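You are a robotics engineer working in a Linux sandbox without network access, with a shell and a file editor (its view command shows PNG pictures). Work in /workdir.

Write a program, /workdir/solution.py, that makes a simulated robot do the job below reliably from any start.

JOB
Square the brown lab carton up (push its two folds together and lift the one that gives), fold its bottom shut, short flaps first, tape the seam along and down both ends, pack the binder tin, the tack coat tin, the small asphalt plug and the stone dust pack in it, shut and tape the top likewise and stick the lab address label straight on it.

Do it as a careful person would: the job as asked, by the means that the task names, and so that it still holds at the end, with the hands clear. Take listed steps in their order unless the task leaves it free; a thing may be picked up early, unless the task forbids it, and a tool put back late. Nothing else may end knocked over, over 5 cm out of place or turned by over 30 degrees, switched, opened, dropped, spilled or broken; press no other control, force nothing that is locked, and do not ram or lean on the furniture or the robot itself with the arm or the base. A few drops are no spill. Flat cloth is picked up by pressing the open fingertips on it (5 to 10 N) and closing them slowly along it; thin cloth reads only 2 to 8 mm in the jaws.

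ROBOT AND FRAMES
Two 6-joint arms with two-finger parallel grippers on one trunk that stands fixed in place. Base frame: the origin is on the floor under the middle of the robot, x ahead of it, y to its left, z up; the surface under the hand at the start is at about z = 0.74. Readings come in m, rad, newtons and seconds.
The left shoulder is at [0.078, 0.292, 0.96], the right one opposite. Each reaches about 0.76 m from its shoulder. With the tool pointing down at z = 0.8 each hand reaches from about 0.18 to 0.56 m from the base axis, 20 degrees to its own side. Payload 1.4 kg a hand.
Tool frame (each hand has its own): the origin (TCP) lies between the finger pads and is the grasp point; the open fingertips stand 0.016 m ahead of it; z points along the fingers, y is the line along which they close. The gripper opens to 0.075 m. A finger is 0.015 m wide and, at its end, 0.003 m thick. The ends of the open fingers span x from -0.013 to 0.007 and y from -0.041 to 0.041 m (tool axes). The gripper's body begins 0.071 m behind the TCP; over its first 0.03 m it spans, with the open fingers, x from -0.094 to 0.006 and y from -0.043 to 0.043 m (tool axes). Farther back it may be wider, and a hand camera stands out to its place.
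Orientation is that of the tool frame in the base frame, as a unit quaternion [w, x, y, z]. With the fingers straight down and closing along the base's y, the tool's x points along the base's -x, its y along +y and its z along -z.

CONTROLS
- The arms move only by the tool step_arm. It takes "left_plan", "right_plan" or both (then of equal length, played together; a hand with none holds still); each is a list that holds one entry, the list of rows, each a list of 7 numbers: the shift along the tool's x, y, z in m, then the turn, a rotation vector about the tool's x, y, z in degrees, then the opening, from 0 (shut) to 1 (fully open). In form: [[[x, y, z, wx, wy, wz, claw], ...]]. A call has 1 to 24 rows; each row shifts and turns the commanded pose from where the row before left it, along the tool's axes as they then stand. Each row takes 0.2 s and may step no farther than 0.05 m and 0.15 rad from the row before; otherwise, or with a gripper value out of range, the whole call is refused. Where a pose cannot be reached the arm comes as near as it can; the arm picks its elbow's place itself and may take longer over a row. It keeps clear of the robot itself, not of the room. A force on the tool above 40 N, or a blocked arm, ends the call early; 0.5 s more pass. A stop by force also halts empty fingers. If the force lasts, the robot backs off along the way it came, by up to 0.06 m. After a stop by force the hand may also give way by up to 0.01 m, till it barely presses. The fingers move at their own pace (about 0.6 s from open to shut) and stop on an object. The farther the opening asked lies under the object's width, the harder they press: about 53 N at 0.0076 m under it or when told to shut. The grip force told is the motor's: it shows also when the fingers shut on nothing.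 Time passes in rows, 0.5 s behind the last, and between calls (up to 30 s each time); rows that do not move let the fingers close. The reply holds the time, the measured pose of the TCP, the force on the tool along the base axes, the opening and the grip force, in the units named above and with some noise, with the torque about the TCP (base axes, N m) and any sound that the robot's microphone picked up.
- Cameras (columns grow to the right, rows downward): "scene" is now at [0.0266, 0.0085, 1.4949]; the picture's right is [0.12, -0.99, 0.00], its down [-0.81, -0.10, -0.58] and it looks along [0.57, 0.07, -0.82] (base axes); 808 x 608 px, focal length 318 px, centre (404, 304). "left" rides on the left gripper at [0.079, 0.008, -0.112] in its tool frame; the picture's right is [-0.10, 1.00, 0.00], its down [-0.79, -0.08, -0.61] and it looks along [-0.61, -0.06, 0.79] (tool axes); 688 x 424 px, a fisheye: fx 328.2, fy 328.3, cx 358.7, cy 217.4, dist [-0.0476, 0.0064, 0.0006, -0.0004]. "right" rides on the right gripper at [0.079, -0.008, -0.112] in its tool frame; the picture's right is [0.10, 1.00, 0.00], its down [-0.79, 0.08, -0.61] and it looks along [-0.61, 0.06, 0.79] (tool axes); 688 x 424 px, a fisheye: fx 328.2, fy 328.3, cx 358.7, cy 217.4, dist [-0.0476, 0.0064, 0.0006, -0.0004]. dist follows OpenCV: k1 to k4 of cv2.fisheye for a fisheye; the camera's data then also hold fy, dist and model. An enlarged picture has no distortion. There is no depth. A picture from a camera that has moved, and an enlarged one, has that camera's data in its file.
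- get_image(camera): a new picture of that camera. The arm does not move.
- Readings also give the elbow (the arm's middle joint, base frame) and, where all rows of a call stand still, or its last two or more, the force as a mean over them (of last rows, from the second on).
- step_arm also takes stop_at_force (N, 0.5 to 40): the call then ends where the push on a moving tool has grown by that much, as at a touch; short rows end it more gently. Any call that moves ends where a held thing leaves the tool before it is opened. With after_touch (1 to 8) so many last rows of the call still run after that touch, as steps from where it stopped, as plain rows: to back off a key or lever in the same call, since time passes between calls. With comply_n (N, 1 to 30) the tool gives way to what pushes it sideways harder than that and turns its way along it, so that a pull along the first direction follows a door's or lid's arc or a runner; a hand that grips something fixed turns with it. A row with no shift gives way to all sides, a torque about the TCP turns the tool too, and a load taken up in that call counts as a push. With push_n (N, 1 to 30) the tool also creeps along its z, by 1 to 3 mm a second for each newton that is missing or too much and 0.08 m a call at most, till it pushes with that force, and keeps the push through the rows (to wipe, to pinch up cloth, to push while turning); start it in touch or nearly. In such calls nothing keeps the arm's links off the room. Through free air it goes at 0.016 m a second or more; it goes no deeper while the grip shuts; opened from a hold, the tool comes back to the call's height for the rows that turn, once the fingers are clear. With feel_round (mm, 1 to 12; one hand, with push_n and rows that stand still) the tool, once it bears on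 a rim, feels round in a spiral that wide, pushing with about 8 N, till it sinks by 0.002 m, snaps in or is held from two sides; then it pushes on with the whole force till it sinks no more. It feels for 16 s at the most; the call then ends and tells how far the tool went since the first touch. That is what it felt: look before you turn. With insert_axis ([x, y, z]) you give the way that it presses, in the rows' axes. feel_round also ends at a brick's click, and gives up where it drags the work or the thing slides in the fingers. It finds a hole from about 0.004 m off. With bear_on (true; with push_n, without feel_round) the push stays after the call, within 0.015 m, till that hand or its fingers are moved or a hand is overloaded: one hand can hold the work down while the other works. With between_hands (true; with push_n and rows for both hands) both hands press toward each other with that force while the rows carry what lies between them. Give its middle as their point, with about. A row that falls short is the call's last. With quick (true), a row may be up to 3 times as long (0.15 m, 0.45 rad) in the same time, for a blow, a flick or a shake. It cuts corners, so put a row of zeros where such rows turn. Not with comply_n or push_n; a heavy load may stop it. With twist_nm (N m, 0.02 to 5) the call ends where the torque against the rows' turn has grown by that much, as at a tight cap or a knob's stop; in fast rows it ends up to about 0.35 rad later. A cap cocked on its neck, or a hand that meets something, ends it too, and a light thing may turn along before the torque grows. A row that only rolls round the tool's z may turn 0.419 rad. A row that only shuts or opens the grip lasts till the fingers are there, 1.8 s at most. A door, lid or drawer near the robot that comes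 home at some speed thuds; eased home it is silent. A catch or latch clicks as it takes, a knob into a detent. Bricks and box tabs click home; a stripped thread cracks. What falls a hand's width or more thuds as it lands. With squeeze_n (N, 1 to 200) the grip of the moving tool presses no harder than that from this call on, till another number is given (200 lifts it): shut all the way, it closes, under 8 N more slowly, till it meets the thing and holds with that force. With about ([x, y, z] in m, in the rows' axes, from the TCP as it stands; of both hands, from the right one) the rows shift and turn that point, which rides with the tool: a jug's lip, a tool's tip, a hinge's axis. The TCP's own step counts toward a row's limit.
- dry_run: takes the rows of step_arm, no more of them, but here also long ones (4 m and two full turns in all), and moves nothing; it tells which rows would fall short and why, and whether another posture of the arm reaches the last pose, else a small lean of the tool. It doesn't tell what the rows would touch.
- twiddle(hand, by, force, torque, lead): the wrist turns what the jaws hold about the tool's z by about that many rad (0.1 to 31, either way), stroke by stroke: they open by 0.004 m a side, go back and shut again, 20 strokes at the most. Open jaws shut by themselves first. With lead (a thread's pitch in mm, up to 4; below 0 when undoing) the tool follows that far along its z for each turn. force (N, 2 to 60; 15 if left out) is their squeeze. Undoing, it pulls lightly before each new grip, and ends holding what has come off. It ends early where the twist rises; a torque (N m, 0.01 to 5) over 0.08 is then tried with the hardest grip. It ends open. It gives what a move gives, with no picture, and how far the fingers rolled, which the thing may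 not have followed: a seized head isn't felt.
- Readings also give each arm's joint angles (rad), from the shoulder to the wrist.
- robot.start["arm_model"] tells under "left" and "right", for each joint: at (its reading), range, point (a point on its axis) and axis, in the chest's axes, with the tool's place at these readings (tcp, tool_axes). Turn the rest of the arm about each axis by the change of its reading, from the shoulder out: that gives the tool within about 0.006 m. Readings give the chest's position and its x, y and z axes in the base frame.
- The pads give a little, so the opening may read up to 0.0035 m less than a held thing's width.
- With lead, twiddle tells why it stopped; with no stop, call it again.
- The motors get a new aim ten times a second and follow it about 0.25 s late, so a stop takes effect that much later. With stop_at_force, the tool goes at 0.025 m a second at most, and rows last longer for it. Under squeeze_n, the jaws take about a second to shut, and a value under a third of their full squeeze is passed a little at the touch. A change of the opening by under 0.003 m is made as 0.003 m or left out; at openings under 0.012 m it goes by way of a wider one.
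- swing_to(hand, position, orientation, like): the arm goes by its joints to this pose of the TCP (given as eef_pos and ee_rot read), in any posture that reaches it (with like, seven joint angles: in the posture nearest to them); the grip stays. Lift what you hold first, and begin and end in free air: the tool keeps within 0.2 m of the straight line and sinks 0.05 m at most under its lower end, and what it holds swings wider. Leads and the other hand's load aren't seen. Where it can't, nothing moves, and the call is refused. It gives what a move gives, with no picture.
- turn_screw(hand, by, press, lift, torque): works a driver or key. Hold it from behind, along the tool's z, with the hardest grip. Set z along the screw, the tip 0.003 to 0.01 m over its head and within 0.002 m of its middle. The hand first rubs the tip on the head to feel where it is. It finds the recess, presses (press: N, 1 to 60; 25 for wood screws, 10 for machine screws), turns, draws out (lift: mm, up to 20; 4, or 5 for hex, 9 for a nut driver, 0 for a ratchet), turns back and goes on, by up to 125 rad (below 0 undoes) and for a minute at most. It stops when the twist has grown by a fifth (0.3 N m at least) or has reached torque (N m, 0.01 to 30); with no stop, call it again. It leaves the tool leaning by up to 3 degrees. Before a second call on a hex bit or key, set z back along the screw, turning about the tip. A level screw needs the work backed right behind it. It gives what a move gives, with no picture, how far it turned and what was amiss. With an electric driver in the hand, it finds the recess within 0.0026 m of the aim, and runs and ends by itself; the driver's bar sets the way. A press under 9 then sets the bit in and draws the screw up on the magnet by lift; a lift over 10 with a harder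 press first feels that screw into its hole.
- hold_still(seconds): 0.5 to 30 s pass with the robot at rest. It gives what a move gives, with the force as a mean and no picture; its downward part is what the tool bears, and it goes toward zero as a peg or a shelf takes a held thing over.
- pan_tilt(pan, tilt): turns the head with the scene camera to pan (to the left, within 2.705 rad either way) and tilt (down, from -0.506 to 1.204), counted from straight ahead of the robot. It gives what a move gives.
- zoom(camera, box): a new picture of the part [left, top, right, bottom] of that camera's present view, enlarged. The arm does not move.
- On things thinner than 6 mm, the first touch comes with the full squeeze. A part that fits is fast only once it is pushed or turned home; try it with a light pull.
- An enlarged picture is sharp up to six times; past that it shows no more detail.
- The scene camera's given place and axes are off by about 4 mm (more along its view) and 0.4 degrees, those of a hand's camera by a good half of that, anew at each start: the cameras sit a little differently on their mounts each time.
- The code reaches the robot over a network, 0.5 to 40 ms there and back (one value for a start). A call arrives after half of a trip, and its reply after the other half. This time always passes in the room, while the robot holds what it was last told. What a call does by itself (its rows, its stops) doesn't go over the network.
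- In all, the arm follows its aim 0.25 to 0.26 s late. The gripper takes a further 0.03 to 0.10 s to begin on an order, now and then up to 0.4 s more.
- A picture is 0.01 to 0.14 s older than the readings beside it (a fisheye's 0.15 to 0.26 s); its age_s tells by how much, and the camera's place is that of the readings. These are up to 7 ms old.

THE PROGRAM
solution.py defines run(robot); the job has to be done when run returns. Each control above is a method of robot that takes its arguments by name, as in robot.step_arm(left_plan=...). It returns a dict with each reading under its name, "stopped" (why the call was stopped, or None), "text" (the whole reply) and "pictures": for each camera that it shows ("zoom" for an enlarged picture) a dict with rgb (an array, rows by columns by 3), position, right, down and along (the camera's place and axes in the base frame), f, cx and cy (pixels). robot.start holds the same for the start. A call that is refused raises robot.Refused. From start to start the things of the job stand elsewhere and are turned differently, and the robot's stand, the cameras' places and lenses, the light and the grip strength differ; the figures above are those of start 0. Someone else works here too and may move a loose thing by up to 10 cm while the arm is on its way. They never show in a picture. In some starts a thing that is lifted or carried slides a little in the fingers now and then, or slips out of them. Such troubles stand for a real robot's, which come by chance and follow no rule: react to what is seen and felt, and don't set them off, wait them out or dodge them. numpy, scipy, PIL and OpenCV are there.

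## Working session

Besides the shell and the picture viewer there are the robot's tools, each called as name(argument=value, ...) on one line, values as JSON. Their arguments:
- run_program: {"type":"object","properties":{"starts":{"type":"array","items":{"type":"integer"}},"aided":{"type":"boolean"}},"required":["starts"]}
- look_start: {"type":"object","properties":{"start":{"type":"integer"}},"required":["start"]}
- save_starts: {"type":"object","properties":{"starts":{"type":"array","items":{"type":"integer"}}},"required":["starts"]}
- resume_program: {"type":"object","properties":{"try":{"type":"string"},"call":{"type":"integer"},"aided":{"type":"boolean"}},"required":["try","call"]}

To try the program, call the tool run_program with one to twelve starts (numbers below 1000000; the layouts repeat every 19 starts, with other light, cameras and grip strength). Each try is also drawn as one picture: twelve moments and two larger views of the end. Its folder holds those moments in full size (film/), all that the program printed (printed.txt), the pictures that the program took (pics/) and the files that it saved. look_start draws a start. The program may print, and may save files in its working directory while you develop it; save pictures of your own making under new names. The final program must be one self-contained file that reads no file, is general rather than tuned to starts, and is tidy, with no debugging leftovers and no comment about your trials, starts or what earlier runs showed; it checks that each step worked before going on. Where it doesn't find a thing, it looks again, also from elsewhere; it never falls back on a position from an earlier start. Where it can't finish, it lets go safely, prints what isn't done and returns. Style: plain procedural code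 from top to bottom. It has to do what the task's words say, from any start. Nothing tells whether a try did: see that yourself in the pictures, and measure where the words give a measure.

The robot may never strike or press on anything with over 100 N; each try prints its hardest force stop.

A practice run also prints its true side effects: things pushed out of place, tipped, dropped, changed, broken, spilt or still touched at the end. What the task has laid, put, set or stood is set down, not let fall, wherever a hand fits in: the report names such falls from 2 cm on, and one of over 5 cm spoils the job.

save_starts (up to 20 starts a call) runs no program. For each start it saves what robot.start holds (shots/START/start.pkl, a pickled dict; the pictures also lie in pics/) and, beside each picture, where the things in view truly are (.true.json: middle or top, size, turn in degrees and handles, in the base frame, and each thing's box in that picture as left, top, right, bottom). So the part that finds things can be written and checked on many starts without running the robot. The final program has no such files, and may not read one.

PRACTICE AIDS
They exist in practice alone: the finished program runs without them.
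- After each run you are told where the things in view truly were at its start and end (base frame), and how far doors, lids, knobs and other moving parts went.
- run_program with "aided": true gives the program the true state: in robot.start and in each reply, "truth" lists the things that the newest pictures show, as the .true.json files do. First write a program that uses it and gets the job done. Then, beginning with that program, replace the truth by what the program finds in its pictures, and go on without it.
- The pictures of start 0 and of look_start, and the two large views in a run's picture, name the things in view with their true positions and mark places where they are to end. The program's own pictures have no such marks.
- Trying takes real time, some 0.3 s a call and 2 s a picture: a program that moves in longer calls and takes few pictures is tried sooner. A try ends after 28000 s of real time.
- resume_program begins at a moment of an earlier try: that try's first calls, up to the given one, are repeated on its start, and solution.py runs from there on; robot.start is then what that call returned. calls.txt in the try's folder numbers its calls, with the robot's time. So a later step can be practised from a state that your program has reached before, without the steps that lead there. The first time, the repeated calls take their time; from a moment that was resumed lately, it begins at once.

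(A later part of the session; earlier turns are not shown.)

```bash
cd /workdir; cat src/24_room.py src/80_packing.py src/90_run.py
```

```text
# ---------------------------------------------------------------- room for the arms

BODY = [part((-0.055, 0, 0.43), np.eye(3), (0.2, 0.45, 0.43)), part((0, 0, 0.8), np.eye(3), (0.055, 0.055, 0.8), True),
        *(part(level(base(hand), 0.8), np.eye(3), (0.06, 0.06, 0.16), True) for hand in SIDE)]
HAND_CLOUDS = {}


def obstacles(ignore=(), **supposed):
    """All solid parts, stacked for gaps(); things can be left out, or supposed to be elsewhere."""
    things = {**S.things, **supposed}
    parts = BODY + [a for name, thing in things.items() if name not in ignore for a in shape(name, thing)]
    if "table" not in ignore:
        parts = parts + [part((0.7, 0, TABLE - 0.3), np.eye(3), (0.6, 1.0, 0.3))]
    return stacked(parts)


def arm_cloud(hand, pose, opening=None, loads=True):
    """Balls that cover the hand, its load and the forearm: centres and radii. Also the joints' places."""
    opening = round(S.claw[hand] if opening is None else opening, 3)
    if opening not in HAND_CLOUDS:
        HAND_CLOUDS[opening] = np.vstack(hand_blocks(opening))
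    points = HAND_CLOUDS[opening]
    if S.held[hand] and loads:
        points = np.vstack([points, S.held[hand].skin])
    joints = chain(hand, inverse(hand, pose))[1]
    links = np.vstack([np.linspace(joints[2], joints[3], 8), np.linspace(joints[3], joints[4], 3)[1:]])
    return np.vstack([pose[0] + points @ pose[1].T, links]), np.r_[np.zeros(len(points)), np.full(10, 0.036)], joints


def room(hand, pose, world, opening=None):
    """How far the arm stays from the obstacles and from itself; below zero also out of its reach."""
    free = 0.4 * freedom(hand, pose)
    if free < 0:
        return free
    points, radii, joints = arm_cloud(hand, pose, opening)
    bone = unit(joints[2] - joints[1])
    near = points[:-10] - joints[1]
    own = np.linalg.norm(near - np.clip(near @ bone, 0, UPPER)[:, None] * bone, axis=1).min() - 0.035
    return min(free, own, (gaps(world, points) - radii).min())


def spacing(name, thing):
    """How far a thing would stay from the other things and the robot's body."""
    return gaps(obstacles([name, "table"]), skin(shape(name, thing), 0.03)).min()


def whole_arm(hand, aim, loads):
    """Like arm_cloud, for all links and with the berth that the robot gives them. It goes by the commanded pose."""
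    points, _, (_, shoulder, elbow, wrist, knuckle, _) = arm_cloud(hand, command(hand, aim), None, loads)
    tube = rot(cross(Z, wrist - base(hand)), np.degrees(FORE_BEND)) @ unit(wrist - elbow)
    links = ((np.linspace(shoulder, elbow, 14), 0.047), ([wrist - 0.192 * tube], 0.062), ([knuckle], 0.04),
             (np.linspace(wrist - 0.17 * tube, wrist - 0.07 * tube, 6), 0.044), (np.linspace(wrist - 0.05 * tube, wrist, 3), 0.052))
    balls = ((points[:-10], 0.01), *links)
    return np.vstack([centres for centres, _ in balls]), np.array([radius for centres, radius in balls for _ in centres])


def between_arms(aims, loads=True):
    (a, ra), (b, rb) = (whole_arm(hand, aims[hand], loads) for hand in SIDE)
    return (cdist(a, b) - ra[:, None] - rb).min()


def roomiest(options, measure, enough=0.012):
    """The first option whose measures are all large enough, or else the one whose least is largest."""
    best, most = None, -np.inf
    for option in options:
        least = np.inf
        for value in measure(option):
            least = min(least, value)
            if least <= most:
                break
        if least >= enough:
            return option, least
        if least > most:
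            best, most = option, least
    return best, most


def rows_between(a, b, step, turn):
    angle = np.arccos(np.clip((np.trace(a[1].T @ b[1]) - 1) / 2, -1, 1))
    return max(1, int(np.ceil(max(np.linalg.norm(b[0] - a[0]) / step, angle / turn) - 1e-6)))


def joint_path(hand, a, b):
    start, end = inverse(hand, a), inverse(hand, b)
    probe = [forward(hand, start + (end - start) * s) for s in np.linspace(0, 1, 5)]
    count = 4 * max(rows_between(*pair, 0.004, 0.013) for pair in zip(probe, probe[1:])) // 10 + 1
    return [forward(hand, start + (end - start) * (k + 1) / count) for k in range(count - 1)] + [b]


def route(hand, start, goal, other=None):
    """A path that keeps clear of everything, and of the other arm if its pose is given; else None."""
    world = obstacles()

    def clearance(pose):
        free = room(hand, pose, world)
        return free if other is None or free < 0 else min(free, between_arms({hand: pose, OTHER[hand]: other}))

    ends = [(end[0], clearance(end) - 0.004) for end in (start, goal)]

    def leg(a, b):
        path = joint_path(hand, a, b)
        for pose in path[len(path) // 2::-4] + path[len(path) // 2::4] + path:
            if clearance(pose) < min(0.02, *(free + 0.2 * np.linalg.norm(pose[0] - p) for p, free in ends)):
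                return None
        return path

    def exits(end):
        shifts = (0.06 * Z, -0.07 * end[1][:, 2], 0.14 * Z, 0.08 * (Z + SIDE[hand] * Y), 0.1 * SIDE[hand] * Y)
        return [end] + [out for shift in shifts if leg(end, out := eased(hand, moved(end, shift)))]

    if direct := leg(start, goal):
        return direct
    outs, ins = exits(start), exits(goal)
    for a, b in sorted(product(range(len(outs)), range(len(ins))), key=sum)[1:]:
        if middle := leg(outs[a], ins[b]):
            return (joint_path(hand, start, outs[a]) if a else []) + middle + (joint_path(hand, ins[b], goal) if b else [])
    chance, centre = np.random.default_rng(0), (inverse(hand, start) + inverse(hand, goal)) / 2
    for k in range(400):
        via = forward(hand, np.clip(centre + chance.normal(size=6) * (0.25 + k / 400), LOW + 0.15, HIGH - 0.15))
        if clearance(via) > 0.03:
            first = next((joint_path(hand, start, a) + path for a in outs if (path := leg(a, via))), None)
            last = first and next((path + joint_path(hand, b, goal) for b in ins if (path := leg(via, b))), None)
            if last:
                return first + last
    return None


# ---------------------------------------------------------------- packing

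SLOTS = {"binder tin": (1, None), PACK: (-1, None),  # two stacks that the short flaps can swing past:
         "tack coat tin": (1, "binder tin"), "small asphalt plug": (-1, PACK)}  # the side, and what lies under
SNUG = 0.008


def item_width(name):
    return 2 * ITEMS[name][1][1]


def item_grasps(hand, name, item, pitches=(0, 15, 25, 35, 43, 50, 55)):
    """Ways to grip a thing by its sides, the plainest first. A box turns into line with the fingers."""
    radial = heading(item.at - base(hand)[:2])
    along = (item.yaw - radial + 90) % 180 - 90
    offs = along + np.array([0, -180 * np.sign(along), 12, -12]) if name == PACK else (0, 30, -30, 60, -60, 90, -90)
    for off, pitch in product(offs, pitches):
        R = tool(radial + off, pitch)
        beyond = (0.004 if name == PACK else 0.014) * ramp(pitch, 10, 40) * toward(radial + off)
        yield tip_at(level(item.at, TABLE + 0.012 + 0.012 * ramp(pitch, 35, 55)) + beyond, R)


def best_grasp(name, item, world, hands=SIDE, **limits):
    """A hand and its grasp, and the room that they have."""
    hands = sorted(hands, key=lambda hand: apart(base(hand), item.at))
    return roomiest([(hand, grasp) for hand in hands for grasp in item_grasps(hand, name, item, **limits)],
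                    lambda option: access(*option, world, OPEN), SNUG)


def take_item(hand, name, grasp):
    take(hand, name, grasp, OPEN, item_width(name), 1.2, 18)
    lift(hand)


def drag_item(name):
    """With a fingertip on its top, slide a thing to where it can be gripped."""
    item, world = S.things[name], obstacles([name])
    hand = nearer_hand(item.at)
    radial, top = heading(item.at - base(hand)[:2]), TABLE + 2 * ITEMS[name][1][2]
    crowded = min(0.002, spacing(name, item) - SNUG - 0.002)

    def finger(at, beyond, R):
        return tip_at(level(at, top) + beyond * toward(radial), R)

    def measures(option):
        way, *style = option
        for share in (0, 1, 0.25, 0.5, 0.75):
            yield from access(hand, finger(item.at + share * way, *style), world, 0.0)
            yield spacing(name, changed(item, at=item.at + share * way)) - crowded
        yield best_grasp(name, changed(item, at=item.at + way), world)[1]

    ways = [length * toward(radial + 180 + turn)[:2] for length, turn in product((0.06, 0.1, 0.15), (0, 30, -30, 60, -60, 90, -90))]
    slants = [tool(radial, pitch, roll) for pitch, roll in product((20, 32, 42), (90, -90, 110, -110))]
    way, *style = choose(product(ways, (0.006, -0.002, -0.009, -0.015), slants), measures, f"slide the {name}", 0.005)
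    travel({hand: above(finger(item.at, *style), HOVER)}, 0.0)
    start = finger(spot(hand, name).at, *style)
    move({hand: [moved(start, 0.012 * Z)]})
    settle({hand: moved(start, 0.012 * Z)}, 0.002)
    move({hand: [pushing(hand, moved(start, share * level(way, 0)), -6 * Z) for share in (0, 0.5, 1.15)]}, 0.005)
    note(name, changed(item, at=item.at + way))
    move({hand: [moved(start, level(way, 0.01)), above(moved(start, level(way, 0)), HOVER)]}, 0.015)


def move_item(name, spots, suits):
    """Carry a thing to the first free spot that suits."""
    for _ in range(3):
        item, world = S.things[name], obstacles([name])
        (hand, grasp), free = best_grasp(name, item, world)
        if free > 0.004:
            break
        drag_item(name)
        locate(name)
    else:
        raise Trouble(f"the {name} is out of reach")

    def measures(target):
        yield spacing(name, target) - 0.025
        yield from access(hand, carried(grasp, item, target), world, OPEN)
        yield suits(target)

    swing = heading(item.at - base(hand)[:2])
    target = choose((SimpleNamespace(at=spot, yaw=item.yaw + heading(spot - base(hand)[:2]) - swing + turn)
                     for spot, turn in product(np.array(spots), (0, 30, -30)) if spot[0] > S.table[0] + 0.06),
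                    measures, f"put the {name} down", SNUG)
    take_item(hand, name, grasp)
    put_down(hand, target)


def keep_in_reach(name):
    """Move a thing aside if the carton is going to stand too close in front of it."""
    standing = changed(work_places(S.things["carton"])[0], stance="upright")
    worlds = [obstacles([name, "table"], carton=changed(standing, at=standing.at + (0.015, dy))) for dy in (-0.025, 0.025)]

    def suits(item):
        clear = gaps(stacked(shape("carton", standing)), skin(shape(name, item))).min() - 0.05
        return min(clear, *(best_grasp(name, item, world)[1] for world in worlds))

    if suits(locate(name)) < 0.004 and -0.3 < S.things[name].at[1] < 0.2:
        spots = product(np.arange(0.5, 0.66, 0.05), np.r_[-0.55:-0.36:0.06, 0.16:0.5:0.06])
        move_item(name, sorted(spots, key=lambda spot: apart(spot, S.things[name].at)), suits)


def way_in(name):
    """The hand's poses from over the carton down to a thing's place in it, leaning away from the long wall."""
    (centre, u, v), (side, under), half = frame(), SLOTS[name], ITEMS[name][1]
    R = rot(u, side * 15) @ tool(heading(u) + 180)
    rest = BOARD + 0.002 + (2 * ITEMS[under][1][2] if under else 0) + half[2] + half[1] * sin(15)
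    return [tip_at(level(centre + side * across * v, TABLE + height) + 0.006 * R[:, 2], R)
            for across, height in ((0.02, 0.245), (0.025, 0.17), (0.034, 0.115), (0.038, rest + 0.035), (0.038, rest))]


def gone_in(name):
    """Whether a thing has left the fingers over the carton and is not to be seen beside it."""
    centre, u, v = frame()
    way = level(S.things[name].at - centre[:2], 0) if name in S.things else np.zeros(3)
    if abs(way @ u) > LONG / 2 or abs(way @ v) > SHORT / 2:
        return False
    S.things.pop(name, None)
    if thing := seen_from_head(name, search(name, S.overview)):
        note(name, thing)
    return not thing


def pack(name):
    """The right hand takes a thing from straight above; one that lies too far for that is brought nearer first."""
    bring_carton(work_places)
    if gone_in(name):
        return
    for _ in range(3):
        world = obstacles([name])
        (_, grasp), free = best_grasp(name, locate(name), world, ["right"], pitches=[0])
        if free > 0.004:
            break
        spots = product(np.arange(0.24, 0.53, 0.04), np.r_[-0.5:-0.33:0.04, 0.06:0.2:0.025])
        move_item(name, sorted(spots, key=lambda spot: abs(apart(spot, base("right")) - 0.4) + 0.1 * apart(spot, S.things[name].at)),
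                  lambda target: best_grasp(name, target, world, ["right"], pitches=[0])[1])
    else:
        raise Trouble(f"the {name} can't be taken from above")
    carton = see_carton()
    take_item("right", name, grasp)
    over, *down, goal = way_in(name)
    travel({"right": over})
    check_load("right")
    for stop in down:
        move({"right": [stop]}, 0.012)
        settle({"right": stop}, 0.002)
    lower("right", goal, item_width(name) + 0.008)
    move({"right": down[-1:]}, 0.006)
    move({"right": [*down[-2::-1], over]}, 0.015)
    park()
    if apart(see_carton().at, carton.at) > 0.02:
        raise Trouble("the carton has moved under the hand")


# ---------------------------------------------------------------- the job

def begin(robot):
    vars(S).clear()
    S.robot, S.reply, S.heard, S.things, S.gun_home, S.pinches = robot, robot.start, "", {}, None, []
    S.error = {"scene": np.zeros(6), "left": np.zeros(15), "right": np.zeros(15)}
    S.grey = {camera: np.full(3, 140.0) for camera in S.error}
    S.held, S.claw, S.sent, S.aim = dict.fromkeys(SIDE), dict.fromkeys(SIDE, OPEN), {}, {}
    take_stock()
    ask("pan_tilt", pan=0.0, tilt=1.05)


def attempt(step, *arguments):
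    """Try a step until it works, six times at most."""
    for _ in range(6):
        try:
            step(*arguments)
            return True
        except (Trouble, S.robot.Refused) as trouble:
            print(f"{step.__name__}: {trouble}")
        for _ in range(3):
            try:
                withdraw()
                break
            except (Trouble, S.robot.Refused) as trouble:
                print(f"withdraw: {trouble}")
    return False


STEPS = [("look at the table", look_round),
         ("calibrate the arms", calibrate),
         ("find the things", find_things),
         ("move the tape gun aside", stage_gun),
         ("slide the flat carton into place", drag_flat_carton),
         *((f"keep the {name} within reach", keep_in_reach, name) for name in ITEMS),
         ("square the carton up", square_carton),
         ("stand it bottom up", turn_carton, "on flaps"),
         ("fold its bottom shut", fold_flaps),
         ("tape its bottom", tape_seam),
         ("turn it over", turn_carton, "upright"),
         *((f"pack the {name}", pack, name) for name in SLOTS),
         ("fold its top shut", fold_flaps),
         ("tape its top", tape_seam),
         ("stick the label on it", stick_label),
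         ("put the tape gun back", return_gun)]


def run(robot):
    begin(robot)
    undone = [what for what, *_ in STEPS]
    for what, step, *arguments in STEPS:
        if attempt(step, *arguments):
            undone.remove(what)
        elif step is not stick_label:
            break
    attempt(let_go)
    if undone:
        print("Not done:", "; ".join(undone))
```

```bash
cd /workdir; cat src/60_handling.py
```

```text
# ---------------------------------------------------------------- taking and putting down

HOVER = 0.07


def carried(grasp, thing, target):
    """The hand's pose when the thing that it grasps has got to a target."""
    turn = rot(Z, target.yaw - thing.yaw)
    return level(target.at, 0) + turn @ (grasp[0] - level(thing.at, 0)), turn @ grasp[1]


def above(pose, height):
    return moved(pose, height * (Z - pose[1][:, 2]) / 2)


def access(hand, pose, world, opening):
    """The room at a pose and above it. A nearly stretched arm counts as cramped, since it moves and feels poorly."""
    yield 0.03 * (inverse(hand, (pose[0] - S.error[hand][6:9], pose[1]))[2] - FORE_BEND - 0.15)
    yield from (room(hand, stop, world, opening) for stop in (pose, eased(hand, above(pose, HOVER))))


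def choose(options, measure, what, enough=0.012, least=0.0):
    option, free = roomiest(options, measure, enough)
    if free < least:
        raise Trouble(f"there is no room to {what}")
    return option


def spot(hand, name):
    """Check with the hand's camera that a thing is still in its place; gives that place more exactly."""
    known = S.things[name]
    wait(0.5)
    seen = refine(name, photo(hand), known)
    if seen:
        turn = (seen.yaw - known.yaw + 90) % 180 - 90
        if apart(note(name, changed(seen, yaw=known.yaw + turn)).at, known.at) < 0.025 and abs(turn) < 20:
            return S.things[name]
    raise Trouble(f"the {name} is no longer where it was")


def fasten(hand, name, grasp, weight, centre):
    """From now on the thing goes with the hand."""
    (p, R), thing = grasp, S.things.pop(name)
    S.held[hand] = SimpleNamespace(name=name, thing=thing, grasp=grasp, width=width(hand), weight=weight,
                                   centre=R.T @ (centre - p), skin=(skin(shape(name, thing)) - p) @ R)


def check_load(hand):
    load = S.held[hand]
    if load and abs(width(hand) - load.width) > 0.006:
        S.held[hand], S.things[load.name] = None, changed(load.thing, at=pose(hand)[0][:2])
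        raise Trouble(f"the {load.name} slipped out of the fingers")


def take(hand, name, grasp, opening, size, weight, squeeze):
    travel({hand: above(grasp, HOVER)}, opening)
    known, seen = S.things[name], spot(hand, name)
    grasp = carried(grasp, known, seen)
    move({hand: [above(grasp, 0.04)]}, 0.012)
    settle({hand: above(grasp, 0.04)}, 0.002)
    shift(hand, grasp[0] - above(grasp, 0.04)[0], 0.006)
    settle({hand: grasp})
    grip(hand, 0.0, squeeze_n=squeeze)
    wait(0.8)
    if abs(width(hand) - size) > 0.006:
        grip(hand, opening)
        raise Trouble(f"the {name} was not gripped")
    fasten(hand, name, grasp, weight, level(seen.at, grasp[0][2]) + 0.01 * toward(seen.yaw) * (name == "gun"))
    S.held[hand].opening = opening


def lift(hand):
    move({hand: [above(S.held[hand].grasp, 0.04)]}, 0.006)
    check_load(hand)


def lower(hand, goal, opening):
    """Set the load down and let go of it."""
    check_load(hand)
    move({hand: [moved(goal, 0.012 * Z)]})
    settle({hand: moved(goal, 0.012 * Z)}, 0.002)
    shift(hand, -0.015 * Z, 0.004)
    check_load(hand)
    S.held[hand] = None
    play({hand: [S.aim[hand]] * 2})
    grip(hand, opening)


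def put_down(hand, target):
    load = S.held[hand]
    goal = carried(load.grasp, load.thing, target)
    travel({hand: above(goal, 0.04)})
    lower(hand, goal, load.opening)
    S.things[load.name] = target
    move({hand: [above(S.aim[hand], HOVER)]}, 0.015)


def withdraw():
    """Back out of whatever the hands were doing, and put back what they hold."""
    for hand in sorted(SIDE, key=lambda hand: bool(S.held[hand])):
        here, world = pose(hand), obstacles()
        free = room(hand, here, world)
        if free < 0.02 and apart(here[0], PARK[hand][0]) > 0.05:
            ways = (0.08 * Z, -0.08 * here[1][:, 2], 0.05 * (Z + SIDE[hand] * Y), 0.06 * SIDE[hand] * Y)
            out, _ = roomiest([eased(hand, moved(here, way)) for way in ways],
                              lambda end: (room(hand, between(here, end, s / 6), world) - free for s in range(2, 7)), -0.003)
            move({hand: [here, out]})
        if S.held[OTHER[hand]]:
            park(hand)
    for hand, load in S.held.items():
        if load and load.name != "label":
            check_load(hand)
            put_down(hand, load.thing)
    park()


def let_go():
    """At the very end: what a hand still holds is set down where it is, and the arms go clear."""
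    for hand, load in S.held.items():
        if load and load.name != "label":
            with suppress(Trouble):
                move({hand: [(level(S.aim[hand][0], load.grasp[0][2] - 0.005), S.aim[hand][1])]}, 0.005, stop_at_force=15)
            S.held[hand] = None
            grip(hand, OPEN)
            shift(hand, HOVER * Z)
    park()


# ---------------------------------------------------------------- the tape gun's places

GUN_OPENING = 0.05
TAPING_GRIP = np.array([-0.055, -0.018, 0.003])


def moving_grasps(gun):
    """By the handle, with the camera toward its end."""
    return [(level(gun.at, GUN_Z) + rot(Z, gun.yaw) @ [along, -0.018, 0.003], tool(gun.yaw, pitch))
            for pitch, along in product((0, 12, -12), (-0.075, -0.06))]


def taping_grasp(gun):
    """By the handle, with the camera toward the roller."""
    return level(gun.at, GUN_Z) + rot(Z, gun.yaw) @ TAPING_GRIP, tool(gun.yaw - 180)


def regauge_gun(on_table=False):
    """The gun may slide and swivel in the fingers; the dark ring on its roll tells the hand's camera how it lies
    in them. While it is still flat on the table, its depth in the fingers is fitted in place of the swivel."""
    load, picture, (p, R) = S.held["right"], photo("right"), pose("right")
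    if on_table:
        load.grasp = load.grasp[0], load.grasp[1] @ turned(rotvec(load.grasp[1].T @ R) * Y)
    spokes, radii = np.array([toward(angle) for angle in range(110, 251, 4)]), np.arange(0.02, 0.052, 0.0001)
    red = cv2.GaussianBlur(picture.rgb[..., 0].astype(np.float32), (0, 0), 0.8)

    def grasp(n):
        turn = load.grasp[1] @ rot(Y, 0 if on_table else n[2] / 0.0016)
        return load.grasp[0] + turn @ [n[0], n[1], n[2] * on_table], turn

    def ring(n):
        turn, flat = R @ grasp(n)[1].T, rot(Z, load.thing.yaw)
        return p + turn @ (level(load.thing.at, GUN_Z) + flat @ (GUN_HUB + 0.026 * Z) - grasp(n)[0]), turn @ flat

    def misses(n):
        centre, face = ring(n)
        return np.linalg.norm(meet(picture, sights, centre, face[:, 2]) - centre, axis=1) - GUN_RING

    numbers = np.zeros(3)
    for _ in range(2):
        centre, face = ring(numbers)
        points = centre + (radii[:, None] * spokes[:, None]) @ face.T
        values = sample(picture, red, points)
        dips = np.minimum(values[:, :-50], values[:, 50:]) / (values[:, 25:-25] + 10)
        sights = (points[np.arange(len(spokes)), 25 + dips.argmax(1)] - picture.position)[dips.max(1) > 1.3]
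        fit = len(sights) > 15 and least_squares(misses, numbers, loss="soft_l1", f_scale=0.0002, x_scale=0.001)
        if not fit or np.median(np.abs(fit.fun)) > 0.0005:
            raise Trouble("the gun does not lie right in the fingers")
        numbers = fit.x
    load.grasp = grasp(numbers)


def take_gun(grasp):
    take("right", "gun", grasp, GUN_OPENING, 0.022, 4.9, 200)


def move_gun(targets, for_taping):
    """Carry the gun to the first of some places that has room."""
    gun, here = S.things["gun"], obstacles()

    def measures(option):
        target, grasp = option
        yield from access("right", grasp, here, GUN_OPENING)
        yield spacing("gun", target) - 0.02 * for_taping
        there = obstacles(gun=target)
        yield from access("right", carried(grasp, gun, target), there, GUN_OPENING)
        if for_taping:
            yield from access("right", taping_grasp(target), there, GUN_OPENING)

    grasps = sorted(moving_grasps(gun), key=lambda grasp: -min(0.012, *access("right", grasp, here, GUN_OPENING)))
    enough = min(0.012, *access("right", grasps[0], here, GUN_OPENING)) - 0.002
    target, grasp = choose(product(targets, grasps[:3]), measures, "put the gun down", enough)
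    take_gun(grasp)
    lift("right")
    if S.gun_home is None:
        S.gun_home = S.held["right"].thing
    put_down("right", target)
    if apart(locate("gun").at, target.at) > 0.025:
        raise Trouble("the gun is not where it was put")


def stage_gun():
    """Out of the carton's way, and turned so that it can be taken for taping."""
    locate("gun")
    front, _, right, _ = S.table
    stages = [SimpleNamespace(at=(base("right") + reach * toward(azimuth))[:2], yaw=azimuth + turn)
              for reach, azimuth, turn in product((0.3, 0.34, 0.38, 0.42), range(-75, 0, 8), (95, 80, 110))]
    hubs = [(stage, stage.at + (rot(Z, stage.yaw) @ GUN_HUB)[:2]) for stage in stages]
    move_gun([stage for stage, (x, y) in sorted(hubs, key=lambda pair: max(pair[1][1], -0.58))
              if x > front + 0.075 and y > right + 0.075], True)


def return_gun():
    """The carton makes way first."""
    home = stacked(shape("gun", S.gun_home))
    bring_carton(lambda carton: [place for y in (-0.04, 0.02) for place in places(carton, work_places(carton)[0].at[0], y)
                                 if gaps(home, skin(shape("carton", place))).min() > 0.05], 0.03)
    locate("gun")
    move_gun([changed(S.gun_home, at=S.gun_home.at + (dx, dy)) for dx, dy in product((0, 0.02, -0.02), (0, -0.02, 0.02))], False)
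```

```bash
cd /workdir; cat src/40_finding.py src/20_shapes.py
```

```text
# ---------------------------------------------------------------- finding the things

def patch(centre, half, round_=False):
    return part(centre, np.eye(3), half, round_)


def look(colour, z, radius, parts, paints=(1,)):
    """A thing's colour, the height and radius to look at, and its parts that have the colour (1) or hide it (0)."""
    return SimpleNamespace(colour=colour, z=z, radius=radius, parts=parts, paints=paints)


TIN = [patch(-0.005 * Z, (0.0268, 0.0268, 0.013), True), patch(0.013 * Z, (0.0275, 0.0275, 0.005), True),
       patch(0.018 * Z, (0.0245, 0.0245, 0), True)]
LOOKS = {"gun": look("red", GUN_Z, 0.2, [patch((-0.089, -0.018, 0), (0.062, 0.0098, 0.0148)),
                                         patch(GUN_HUB + 0.0265 * Z, (0.036, 0.036, 0), True)], (1, 1)),
         "label": look("white", LABEL_Z, 0.11, [patch(0 * Z, (*LABEL / 2, 0))]),
         "binder tin": look("red", 0.758, 0.08, TIN, (1, 0, 1)),
         "tack coat tin": look("blue", 0.758, 0.08, TIN, (1, 0, 1)),
         "small asphalt plug": look("dark", 0.759, 0.08, [patch(0 * Z, ITEMS["small asphalt plug"][1], True)]),
         PACK: look("green", 0.757, 0.09, [patch(0 * Z, ITEMS[PACK][1]), patch(0.017 * Z, (0.028, 0.0185, 0))], (1, 0))}
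MAP_STEP = 0.003


def table_map(picture, colour, z, ignore=()):
    """A colour's likeness seen from straight above, and the place of each cell."""
    grid = np.stack(np.meshgrid(np.arange(0.08, 1.1, MAP_STEP), np.arange(-0.9, 0.9, MAP_STEP), [z]), -1)[:, :, 0]
    image = likeness(picture.rgb, table_colour(picture), colour) * (1 - hidden(picture, ignore))
    return sample(picture, image, grid), grid


def blob(picture, colour, z, radius, ignore=()):
    """The place on the table where a colour best fills a disc and not the ring round it."""
    values, grid = table_map(picture, colour, z, ignore)
    front, back, right, left = S.table
    on_table = (grid[..., 0] > front) & (grid[..., 0] < back - 0.03) & (grid[..., 1] > right + 0.03) & (grid[..., 1] < left - 0.03)
    reach = int(1.6 * radius / MAP_STEP)
    distance = np.hypot(*(np.indices((2 * reach + 1,) * 2) - reach)) * MAP_STEP
    disc, ring = distance < radius, (distance > 1.25 * radius) & (distance < 1.6 * radius)
    response = cv2.filter2D(values, -1, np.float32(disc / disc.sum() - ring / ring.sum())) * on_table
    return grid[np.unravel_index(response.argmax(), response.shape)]


def find_table(picture):
    """Front, back, right and left edge. The robot's plate may hide the front one."""
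    values, grid = table_map(picture, "table", TABLE)
    xs, ys = grid[0, :, 0], grid[:, 0, 1]
    depth, span = int(0.7 / MAP_STEP), int(1.4 / MAP_STEP)
    across = np.convolve(values[:, (xs > 0.35) & (xs < 0.75)].mean(1) - 0.3, np.ones(span), "valid")
    right = ys[across.argmax()]
    profile = values[(ys > right + 0.03) & (ys < right + 1.37)].mean(0)
    drop = np.convolve(profile, np.r_[-np.ones(6), np.ones(6)], "same")
    back = xs[depth:][drop[depth:-6].argmax()]
    return np.array([back - 0.7, back, right, right + 1.4])


def find_poster(picture):
    """The instruction sheet that leans at the back of the table."""
    view = aimed(picture, np.array([S.table[0] + 0.53, S.table[2:].mean(), TABLE + 0.12]), 0.42, 600)
    white = likeness(view.rgb, view.grey, "white") * (1 - hidden(view))
    shapes = cv2.findContours(np.uint8(white > 0.5), cv2.RETR_EXTERNAL, cv2.CHAIN_APPROX_SIMPLE)[0]
    inner = [cv2.convexHull(a) for a in shapes if a.min() > 0]
    if not inner:
        raise Trouble("the instruction sheet is not in view")
    view.rgb[:] = view.grey
    cv2.fillConvexPoly(view.rgb, max(inner, key=cv2.contourArea), (1.4 * view.grey).clip(0, 255).tolist())

    def sheet(n):
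        return SimpleNamespace(at=n[:2], yaw=n[2], lean=POSTER_LEAN)

    fit = match(view, "white", lambda n: shape("poster", sheet(n)), [S.table[0] + 0.46, S.table[2:].mean(), 0], [0.03, 0.03, 3])
    if fit.share < 0.85:
        raise Trouble("the instruction sheet is not in view")
    return sheet(fit.numbers)


def refine(name, picture, guess):
    """A small thing's place from one picture, near a guess; None if it isn't seen there."""
    looks = LOOKS[name]
    view = aimed(picture, level(guess.at, looks.z), looks.radius, 300)
    others = [other for other in S.things if other != name and other != "poster" and (name, other) != ("label", "feeder")]
    away = 0.018 * toward(heading(view.R[:, 2]))[:2]
    turns = {"gun": (0, -35, 35), "label": (0, -30, 30), PACK: range(0, 180, 30)}.get(name)
    pivot = GUN_HUB * (name == "gun")

    def thing(n):
        return SimpleNamespace(at=n[:2] - (rot(Z, n[2]) @ pivot)[:2], yaw=n[2])

    def parts_for(n):
        return placed(looks.parts, level(thing(n).at, looks.z), rot(Z, n[2]))

    middle = guess.at[:2] + (rot(Z, guess.yaw) @ pivot)[:2]
    starts = [(*middle, guess.yaw + turn) for turn in turns] if turns else [(*middle + k * away, guess.yaw) for k in (0, -1, 1)]
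    fit = max((match(view, looks.colour, parts_for, start, [0.012, 0.012, 8 * bool(turns)], others, looks.paints)
               for start in starts), key=lambda fit: fit.score)
    if name == "gun" and picture.camera == "scene" and fit.visible < 0.55:
        fit.numbers[2] = guess.yaw  # the handle is hidden, and the hub doesn't tell the turn
    enough = 0.2 if name == "gun" or fit.share > 0.88 else 0.45
    return thing(fit.numbers) if fit.share > 0.65 and fit.visible > enough else None


def search(name, picture):
    """A first guess of a small thing's place from a picture of the whole table."""
    colour, z = LOOKS[name].colour, LOOKS[name].z
    others = [other for other in S.things if other != name and (name, other) != ("label", "feeder")]
    if name == "label":
        return SimpleNamespace(at=blob(picture, colour, z, 0.048, others), yaw=0.0)
    if name != "gun":
        return SimpleNamespace(at=blob(picture, colour, z, 0.035 if name == PACK else 0.028, others), yaw=0.0)
    hub = blob(picture, "gun", GUN_Z, 0.054, others)
    yaws, scores = np.arange(-180, 180, 2.0), 0
    for paint, ends in (("red", ([-0.15, -0.018, 0], [-0.04, -0.018, 0])), ("orange", ([0.105, -0.008, 0], [0.135, -0.03, 0]))):
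        points = np.array([hub + (np.linspace(*ends, 12) - GUN_HUB) @ rot(Z, yaw).T for yaw in yaws])
        scores += sample(picture, likeness(picture.rgb, table_colour(picture), paint), points).mean(1)
    yaw = yaws[scores.argmax()]
    return SimpleNamespace(at=hub - rot(Z, yaw) @ GUN_HUB, yaw=yaw)


def note(name, thing):
    if name == "label":
        thing.yaw = (thing.yaw + 90) % 180 - 90
        S.things["feeder"] = changed(thing, at=thing.at + 0.026 * toward(thing.yaw)[:2])
    S.things[name] = thing
    return thing


def seen_from_head(name, guess):
    for _ in range(3):
        thing = refine(name, close_up(level(guess.at, LOOKS[name].z), LOOKS[name].radius), guess)
        if not thing or apart(thing.at, guess.at) < 0.02:
            return thing
        guess = thing
    return None


def seen_from_hands(name):
    """Search the table with the hands' cameras, first near where the thing was."""
    regions = [np.array([x, side * y, TABLE]) for side, (x, y) in product((1, -1), ((0.55, 0.42), (0.55, 0.15), (0.35, 0.52)))]
    if name in S.things:
        regions = sorted(regions + [level(S.things[name].at, TABLE)], key=lambda region: apart(region, S.things[name].at))
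    for region in regions:
        hand = nearer_hand(region)
        stop = next(viewpoints(hand, region, unit([-0.3, 0.2 * SIDE[hand], 1]), 0.28, 0.38), None)
        if stop:
            park(OTHER[hand])
            travel({hand: stop})
            wait(0.5)
            picture = photo(hand)
            thing = refine(name, picture, search(name, picture))
            if thing and apart(thing.at, region) < 0.25:
                return thing
    return None


def locate(name):
    """Find a small thing anew: where it was, elsewhere on the table, or hidden from the head."""
    survey()
    thing = name in S.things and seen_from_head(name, S.things[name])
    thing = thing or seen_from_head(name, search(name, S.overview)) or seen_from_hands(name)
    if not thing:
        raise Trouble(f"the {name} was not found")
    return note(name, thing)


def survey():
    """With the arms out of the way, note the small things that have been moved."""
    park()
    S.overview = photo("scene")
    for name in [name for name in LOOKS if name in S.things]:
        known = S.things[name]
        thing = refine(name, S.overview, known)
        if not thing or apart(thing.at, known.at) > 0.012:
            guess = search(name, S.overview)
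            if apart(guess.at, known.at) < 0.13 and (thing := seen_from_head(name, guess)):
                note(name, thing)


def see_carton(*guesses):
    """Fit the carton's place, and its fold angle while no flaps hold it square; keep the guess that fits best.
    With one end shut its outline is the same any way up, so the first guess and an unchanged place count more."""
    guesses = guesses or [S.things["carton"]]
    centre = carton_centre(guesses[0])
    view = aimed(close_up(centre, 0.3), centre, 0.34)

    def fitted(guess):
        loose = guess.fold > FLAT and not any(guess.upper + guess.lower)
        fit = match(view, "card", lambda n: shape("carton", changed(guess, at=n[:2], yaw=n[2], fold=n[3])),
                    [*guess.at[:2], guess.yaw, guess.fold], [0.016, 0.016, 5, 6 * loose], ["gun"])
        fit.score *= (1.04 if guess is guesses[0] else 1) * (0.9 if apart(fit.numbers, guess.at) > 0.025 else 1)
        return fit, changed(guess, at=fit.numbers[:2], yaw=fit.numbers[2], fold=fit.numbers[3])

    left, right, near, far = guesses[0].upper
    half_done = [changed(guesses[0], upper=upper) for upper in ((60, 60, near, far), (left, right, near, 25), (left, right, near, 45))]
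    for options in (guesses, half_done):
        fit, carton = max(map(fitted, options), key=lambda pair: pair[0].score)
        labelled = carton.stance == "upright" and carton.upper == SHUT
        if fit.share > (0.72 if labelled else 0.85) and fit.visible > 0.35:
            return note("carton", carton)
    raise Trouble("the carton is not seen as it should be")


def find_flat_carton():
    values, grid = table_map(S.overview, "bare card", TABLE + 0.012, ["poster", "gun"])
    solid = cv2.morphologyEx(np.uint8(values > 0.5), cv2.MORPH_OPEN, np.ones((7, 7), np.uint8))
    count, labels, stats, _ = cv2.connectedComponentsWithStats(cv2.dilate(solid, np.ones((5, 5), np.uint8)))
    if count < 2:
        raise Trouble("the flat carton is not in view")
    points = grid[labels == 1 + stats[1:, cv2.CC_STAT_AREA].argmax()]
    way = np.linalg.eigh(np.cov(points[:, :2].T))[1][:, 1]
    see_carton(SimpleNamespace(at=points.mean(0)[:2], yaw=heading(way) % 180 - 180, stance="lying", fold=FLAT,
                               upper=(0, 0, 0, 0), lower=(0, 0, 0, 0)))


def look_round():
    """Find the table and what the head sees on it."""
    park()
    S.overview, S.things = photo("scene"), {name: S.things[name] for name in S.things if name == "poster"}
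    S.table = find_table(S.overview)
    if "poster" not in S.things:
        note("poster", find_poster(S.overview))
    for name in ("gun", "carton", "label", *ITEMS):
        if name == "carton":
            find_flat_carton()
        elif thing := seen_from_head(name, search(name, S.overview)):
            note(name, thing)


def find_things():
    look_round()
    for name in LOOKS:
        if name not in S.things:
            locate(name)


# ---------------------------------------------------------------- shapes of the things

ITEMS = {"binder tin": ("red", (0.0275, 0.0275, 0.018)),
         "tack coat tin": ("blue", (0.0275, 0.0275, 0.018)),
         "small asphalt plug": ("dark", (0.0255, 0.0255, 0.019)),
         "stone dust pack": ("green", (0.0375, 0.025, 0.017))}
PACK = "stone dust pack"
POSTER = np.array([0.42, 0.3])
POSTER_LEAN = 30.0
LABEL = np.array([0.114, 0.076])
LABEL_Z = 0.815
GUN_Z = 0.769
GUN_HUB = np.array([0.036, 0.009, 0.0])
GUN_RING = 0.0372
GUN_ROLLER = np.array([0.142, -0.0505, 0.0])
LONG, SHORT, WALL, FLAP, BOARD = 0.25, 0.17, 0.101, 0.086, 0.004
FLAT = 2.0  # the angle between the walls of the carton as it comes
SHUT = (90, 90, 90, 90)  # the angles of the flaps at a taped end


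def part(centre, R, half, round_=False):
    """A box, or a cylinder about its third axis."""
    return SimpleNamespace(centre=np.asarray(centre, float), R=R, half=np.asarray(half, float), round=round_)


def placed(parts, p, R):
    return [part(p + R @ a.centre, R @ a.R, a.half, a.round) for a in parts]


BOX_CORNERS = np.array(list(product((-1, 1), repeat=3)), float)
RIM_POINTS = np.array([[cos(a), sin(a), z] for a in range(0, 360, 15) for z in (-1, 1)])


def corners(a):
    return a.centre + ((RIM_POINTS if a.round else BOX_CORNERS) * a.half) @ a.R.T


def stacked(parts):
    return tuple(np.array([getattr(a, field) for a in parts]) for field in ("centre", "R", "half", "round"))


def gaps(stack, points):
    """From each point to the nearest of the stacked parts, below zero inside it."""
    centres, turns, halves, round_ = stack
    d = np.abs((points - centres[:, None]) @ turns)
    d[round_, :, 0], d[round_, :, 1] = np.hypot(d[round_, :, 0], d[round_, :, 1]), 0
    x, y, z = np.moveaxis(d - halves[:, None], -1, 0)
    deepest = np.maximum(np.maximum(x, y), z)
    return np.where(deepest < 0, deepest, np.sqrt(sum(np.maximum(a, 0) ** 2 for a in (x, y, z)))).min(0)


def skin(parts, spacing=0.02):
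    """Points spread over the surfaces of parts."""
    points = []
    for a in parts:
        if a.round:
            points.append(np.vstack([corners(a), a.centre + a.R[:, 2] * a.half[2], a.centre - a.R[:, 2] * a.half[2]]))
        else:
            grid = np.array(list(product(*(np.linspace(-1, 1, int(2 * h / spacing) + 2) for h in a.half))))
            points.append(a.centre + (grid[np.abs(grid).max(1) == 1] * a.half) @ a.R.T)
    return np.vstack(points)


GUN = [part(GUN_HUB, np.eye(3), (0.054, 0.054, 0.026), True),
       part((-0.092, -0.018, 0), np.eye(3), (0.063, 0.011, 0.016)),
       part(GUN_ROLLER, np.eye(3), (0.013, 0.013, 0.026), True),
       part((0.108, -0.022, 0), rot(Z, -40), (0.032, 0.01, 0.026)),
       part((-0.03, 0, -0.028), np.eye(3), (0.025, 0.033, 0.001))]


def carton_parts(centre, R, fold=90.0, upper=(0, 0, 0, 0), lower=(0, 0, 0, 0)):
    """Walls and flaps. R holds u, the way across and the way up the tube; the flaps' angles are
    those of the left, right, near and far one, 0 when open and 90 when shut."""
    slant = toward(fold)
    walls = ((-LONG / 2 * X, slant, SHORT, 1), (LONG / 2 * X, slant, SHORT, -1),
             (-SHORT / 2 * slant, X, LONG, -1), (SHORT / 2 * slant, X, LONG, 1))
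    parts = []
    for k, (middle, along, length, sense) in enumerate(walls):
        out = sense * cross(Z, along)
        middle = middle + BOARD / 2 * out
        parts.append(part(middle, axes(along, Z), (length / 2, BOARD / 2, WALL / 2)))
        for up, angles in ((Z, upper), (-Z, lower)):
            way = cos(angles[k]) * up - sin(angles[k]) * out
            hinge = middle + (WALL / 2 - BOARD * (length == SHORT)) * up
            parts.append(part(hinge + FLAP / 2 * way, axes(along, way), (length / 2 - 0.003, BOARD / 2, FLAP / 2)))
    return placed(parts, centre, R)


def carton_centre(thing):
    height = {"lying": BOARD + SHORT / 2 * sin(thing.fold), "on flaps": WALL / 2 + FLAP, "upright": WALL / 2 + 0.002}
    return level(thing.at, TABLE + height[thing.stance])


def shape(name, thing):
    """The parts of a thing that stands at thing.at, turned by thing.yaw."""
    R = rot(Z, thing.yaw)
    if name == "carton":
        R = R @ rot(X, 90) if thing.stance == "lying" else R
        return carton_parts(carton_centre(thing), R, thing.fold, thing.upper, thing.lower)
    if name == "gun":
        return placed(GUN, level(thing.at, GUN_Z), R)
    if name == "label":
        return [part(level(thing.at, LABEL_Z), R, (*LABEL / 2, 0.0005))]
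    if name == "feeder":
        return [part(level(thing.at, TABLE + 0.0375), R, (0.059, 0.06, 0.0375))]
    if name == "poster":
        R = R @ rot(Y, thing.lean)
        return [part(level(thing.at, TABLE + 0.002) + POSTER[1] / 2 * R[:, 2], R, (0.0005, *POSTER / 2))]
    half = ITEMS[name][1]
    return [part(level(thing.at, TABLE + half[2]), R, half, name != PACK)]


def changed(thing, **changes):
    return SimpleNamespace(**{**vars(thing), **changes})


def wedge(sense):
    """Points on one shut finger."""
    rows = [np.linspace([0.007 + 0.009 * s, sense * thick, 0.016 - 0.058 * s],
                        [-0.008 - 0.052 * s, sense * thick, 0.016 - 0.058 * s], 2 + int(3 * s))
            for s in np.linspace(0, 1, 5) for thick in (0, 0.003 + 0.023 * s)]
    return np.vstack(rows + [skin([part((-0.037, sense * 0.014, -0.054), np.eye(3), (0.055, 0.014, 0.008))], 0.03)])


LENS = np.array([0.079, 0, -0.112])
FINGERS = (wedge(1), wedge(-1))
HAND_BLOCKS = [skin([part(centre, np.eye(3), half)], 0.03) for centre, half in (
    ((-0.038, 0, -0.068), (0.058, 0.045, 0.012)), ((-0.055, 0, -0.108), (0.045, 0.035, 0.028)),
    ((-0.043, 0, -0.168), (0.043, 0.042, 0.032)), ((0.085, 0, -0.12), (0.015, 0.02, 0.015)),
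    ((0.035, 0, -0.12), (0.035, 0.005, 0.005)))]


def hand_blocks(width):
    """The hand as clouds of points in tool axes, each one convex."""
    return [FINGERS[0] + width / 2 * Y, FINGERS[1] - width / 2 * Y] + HAND_BLOCKS
```

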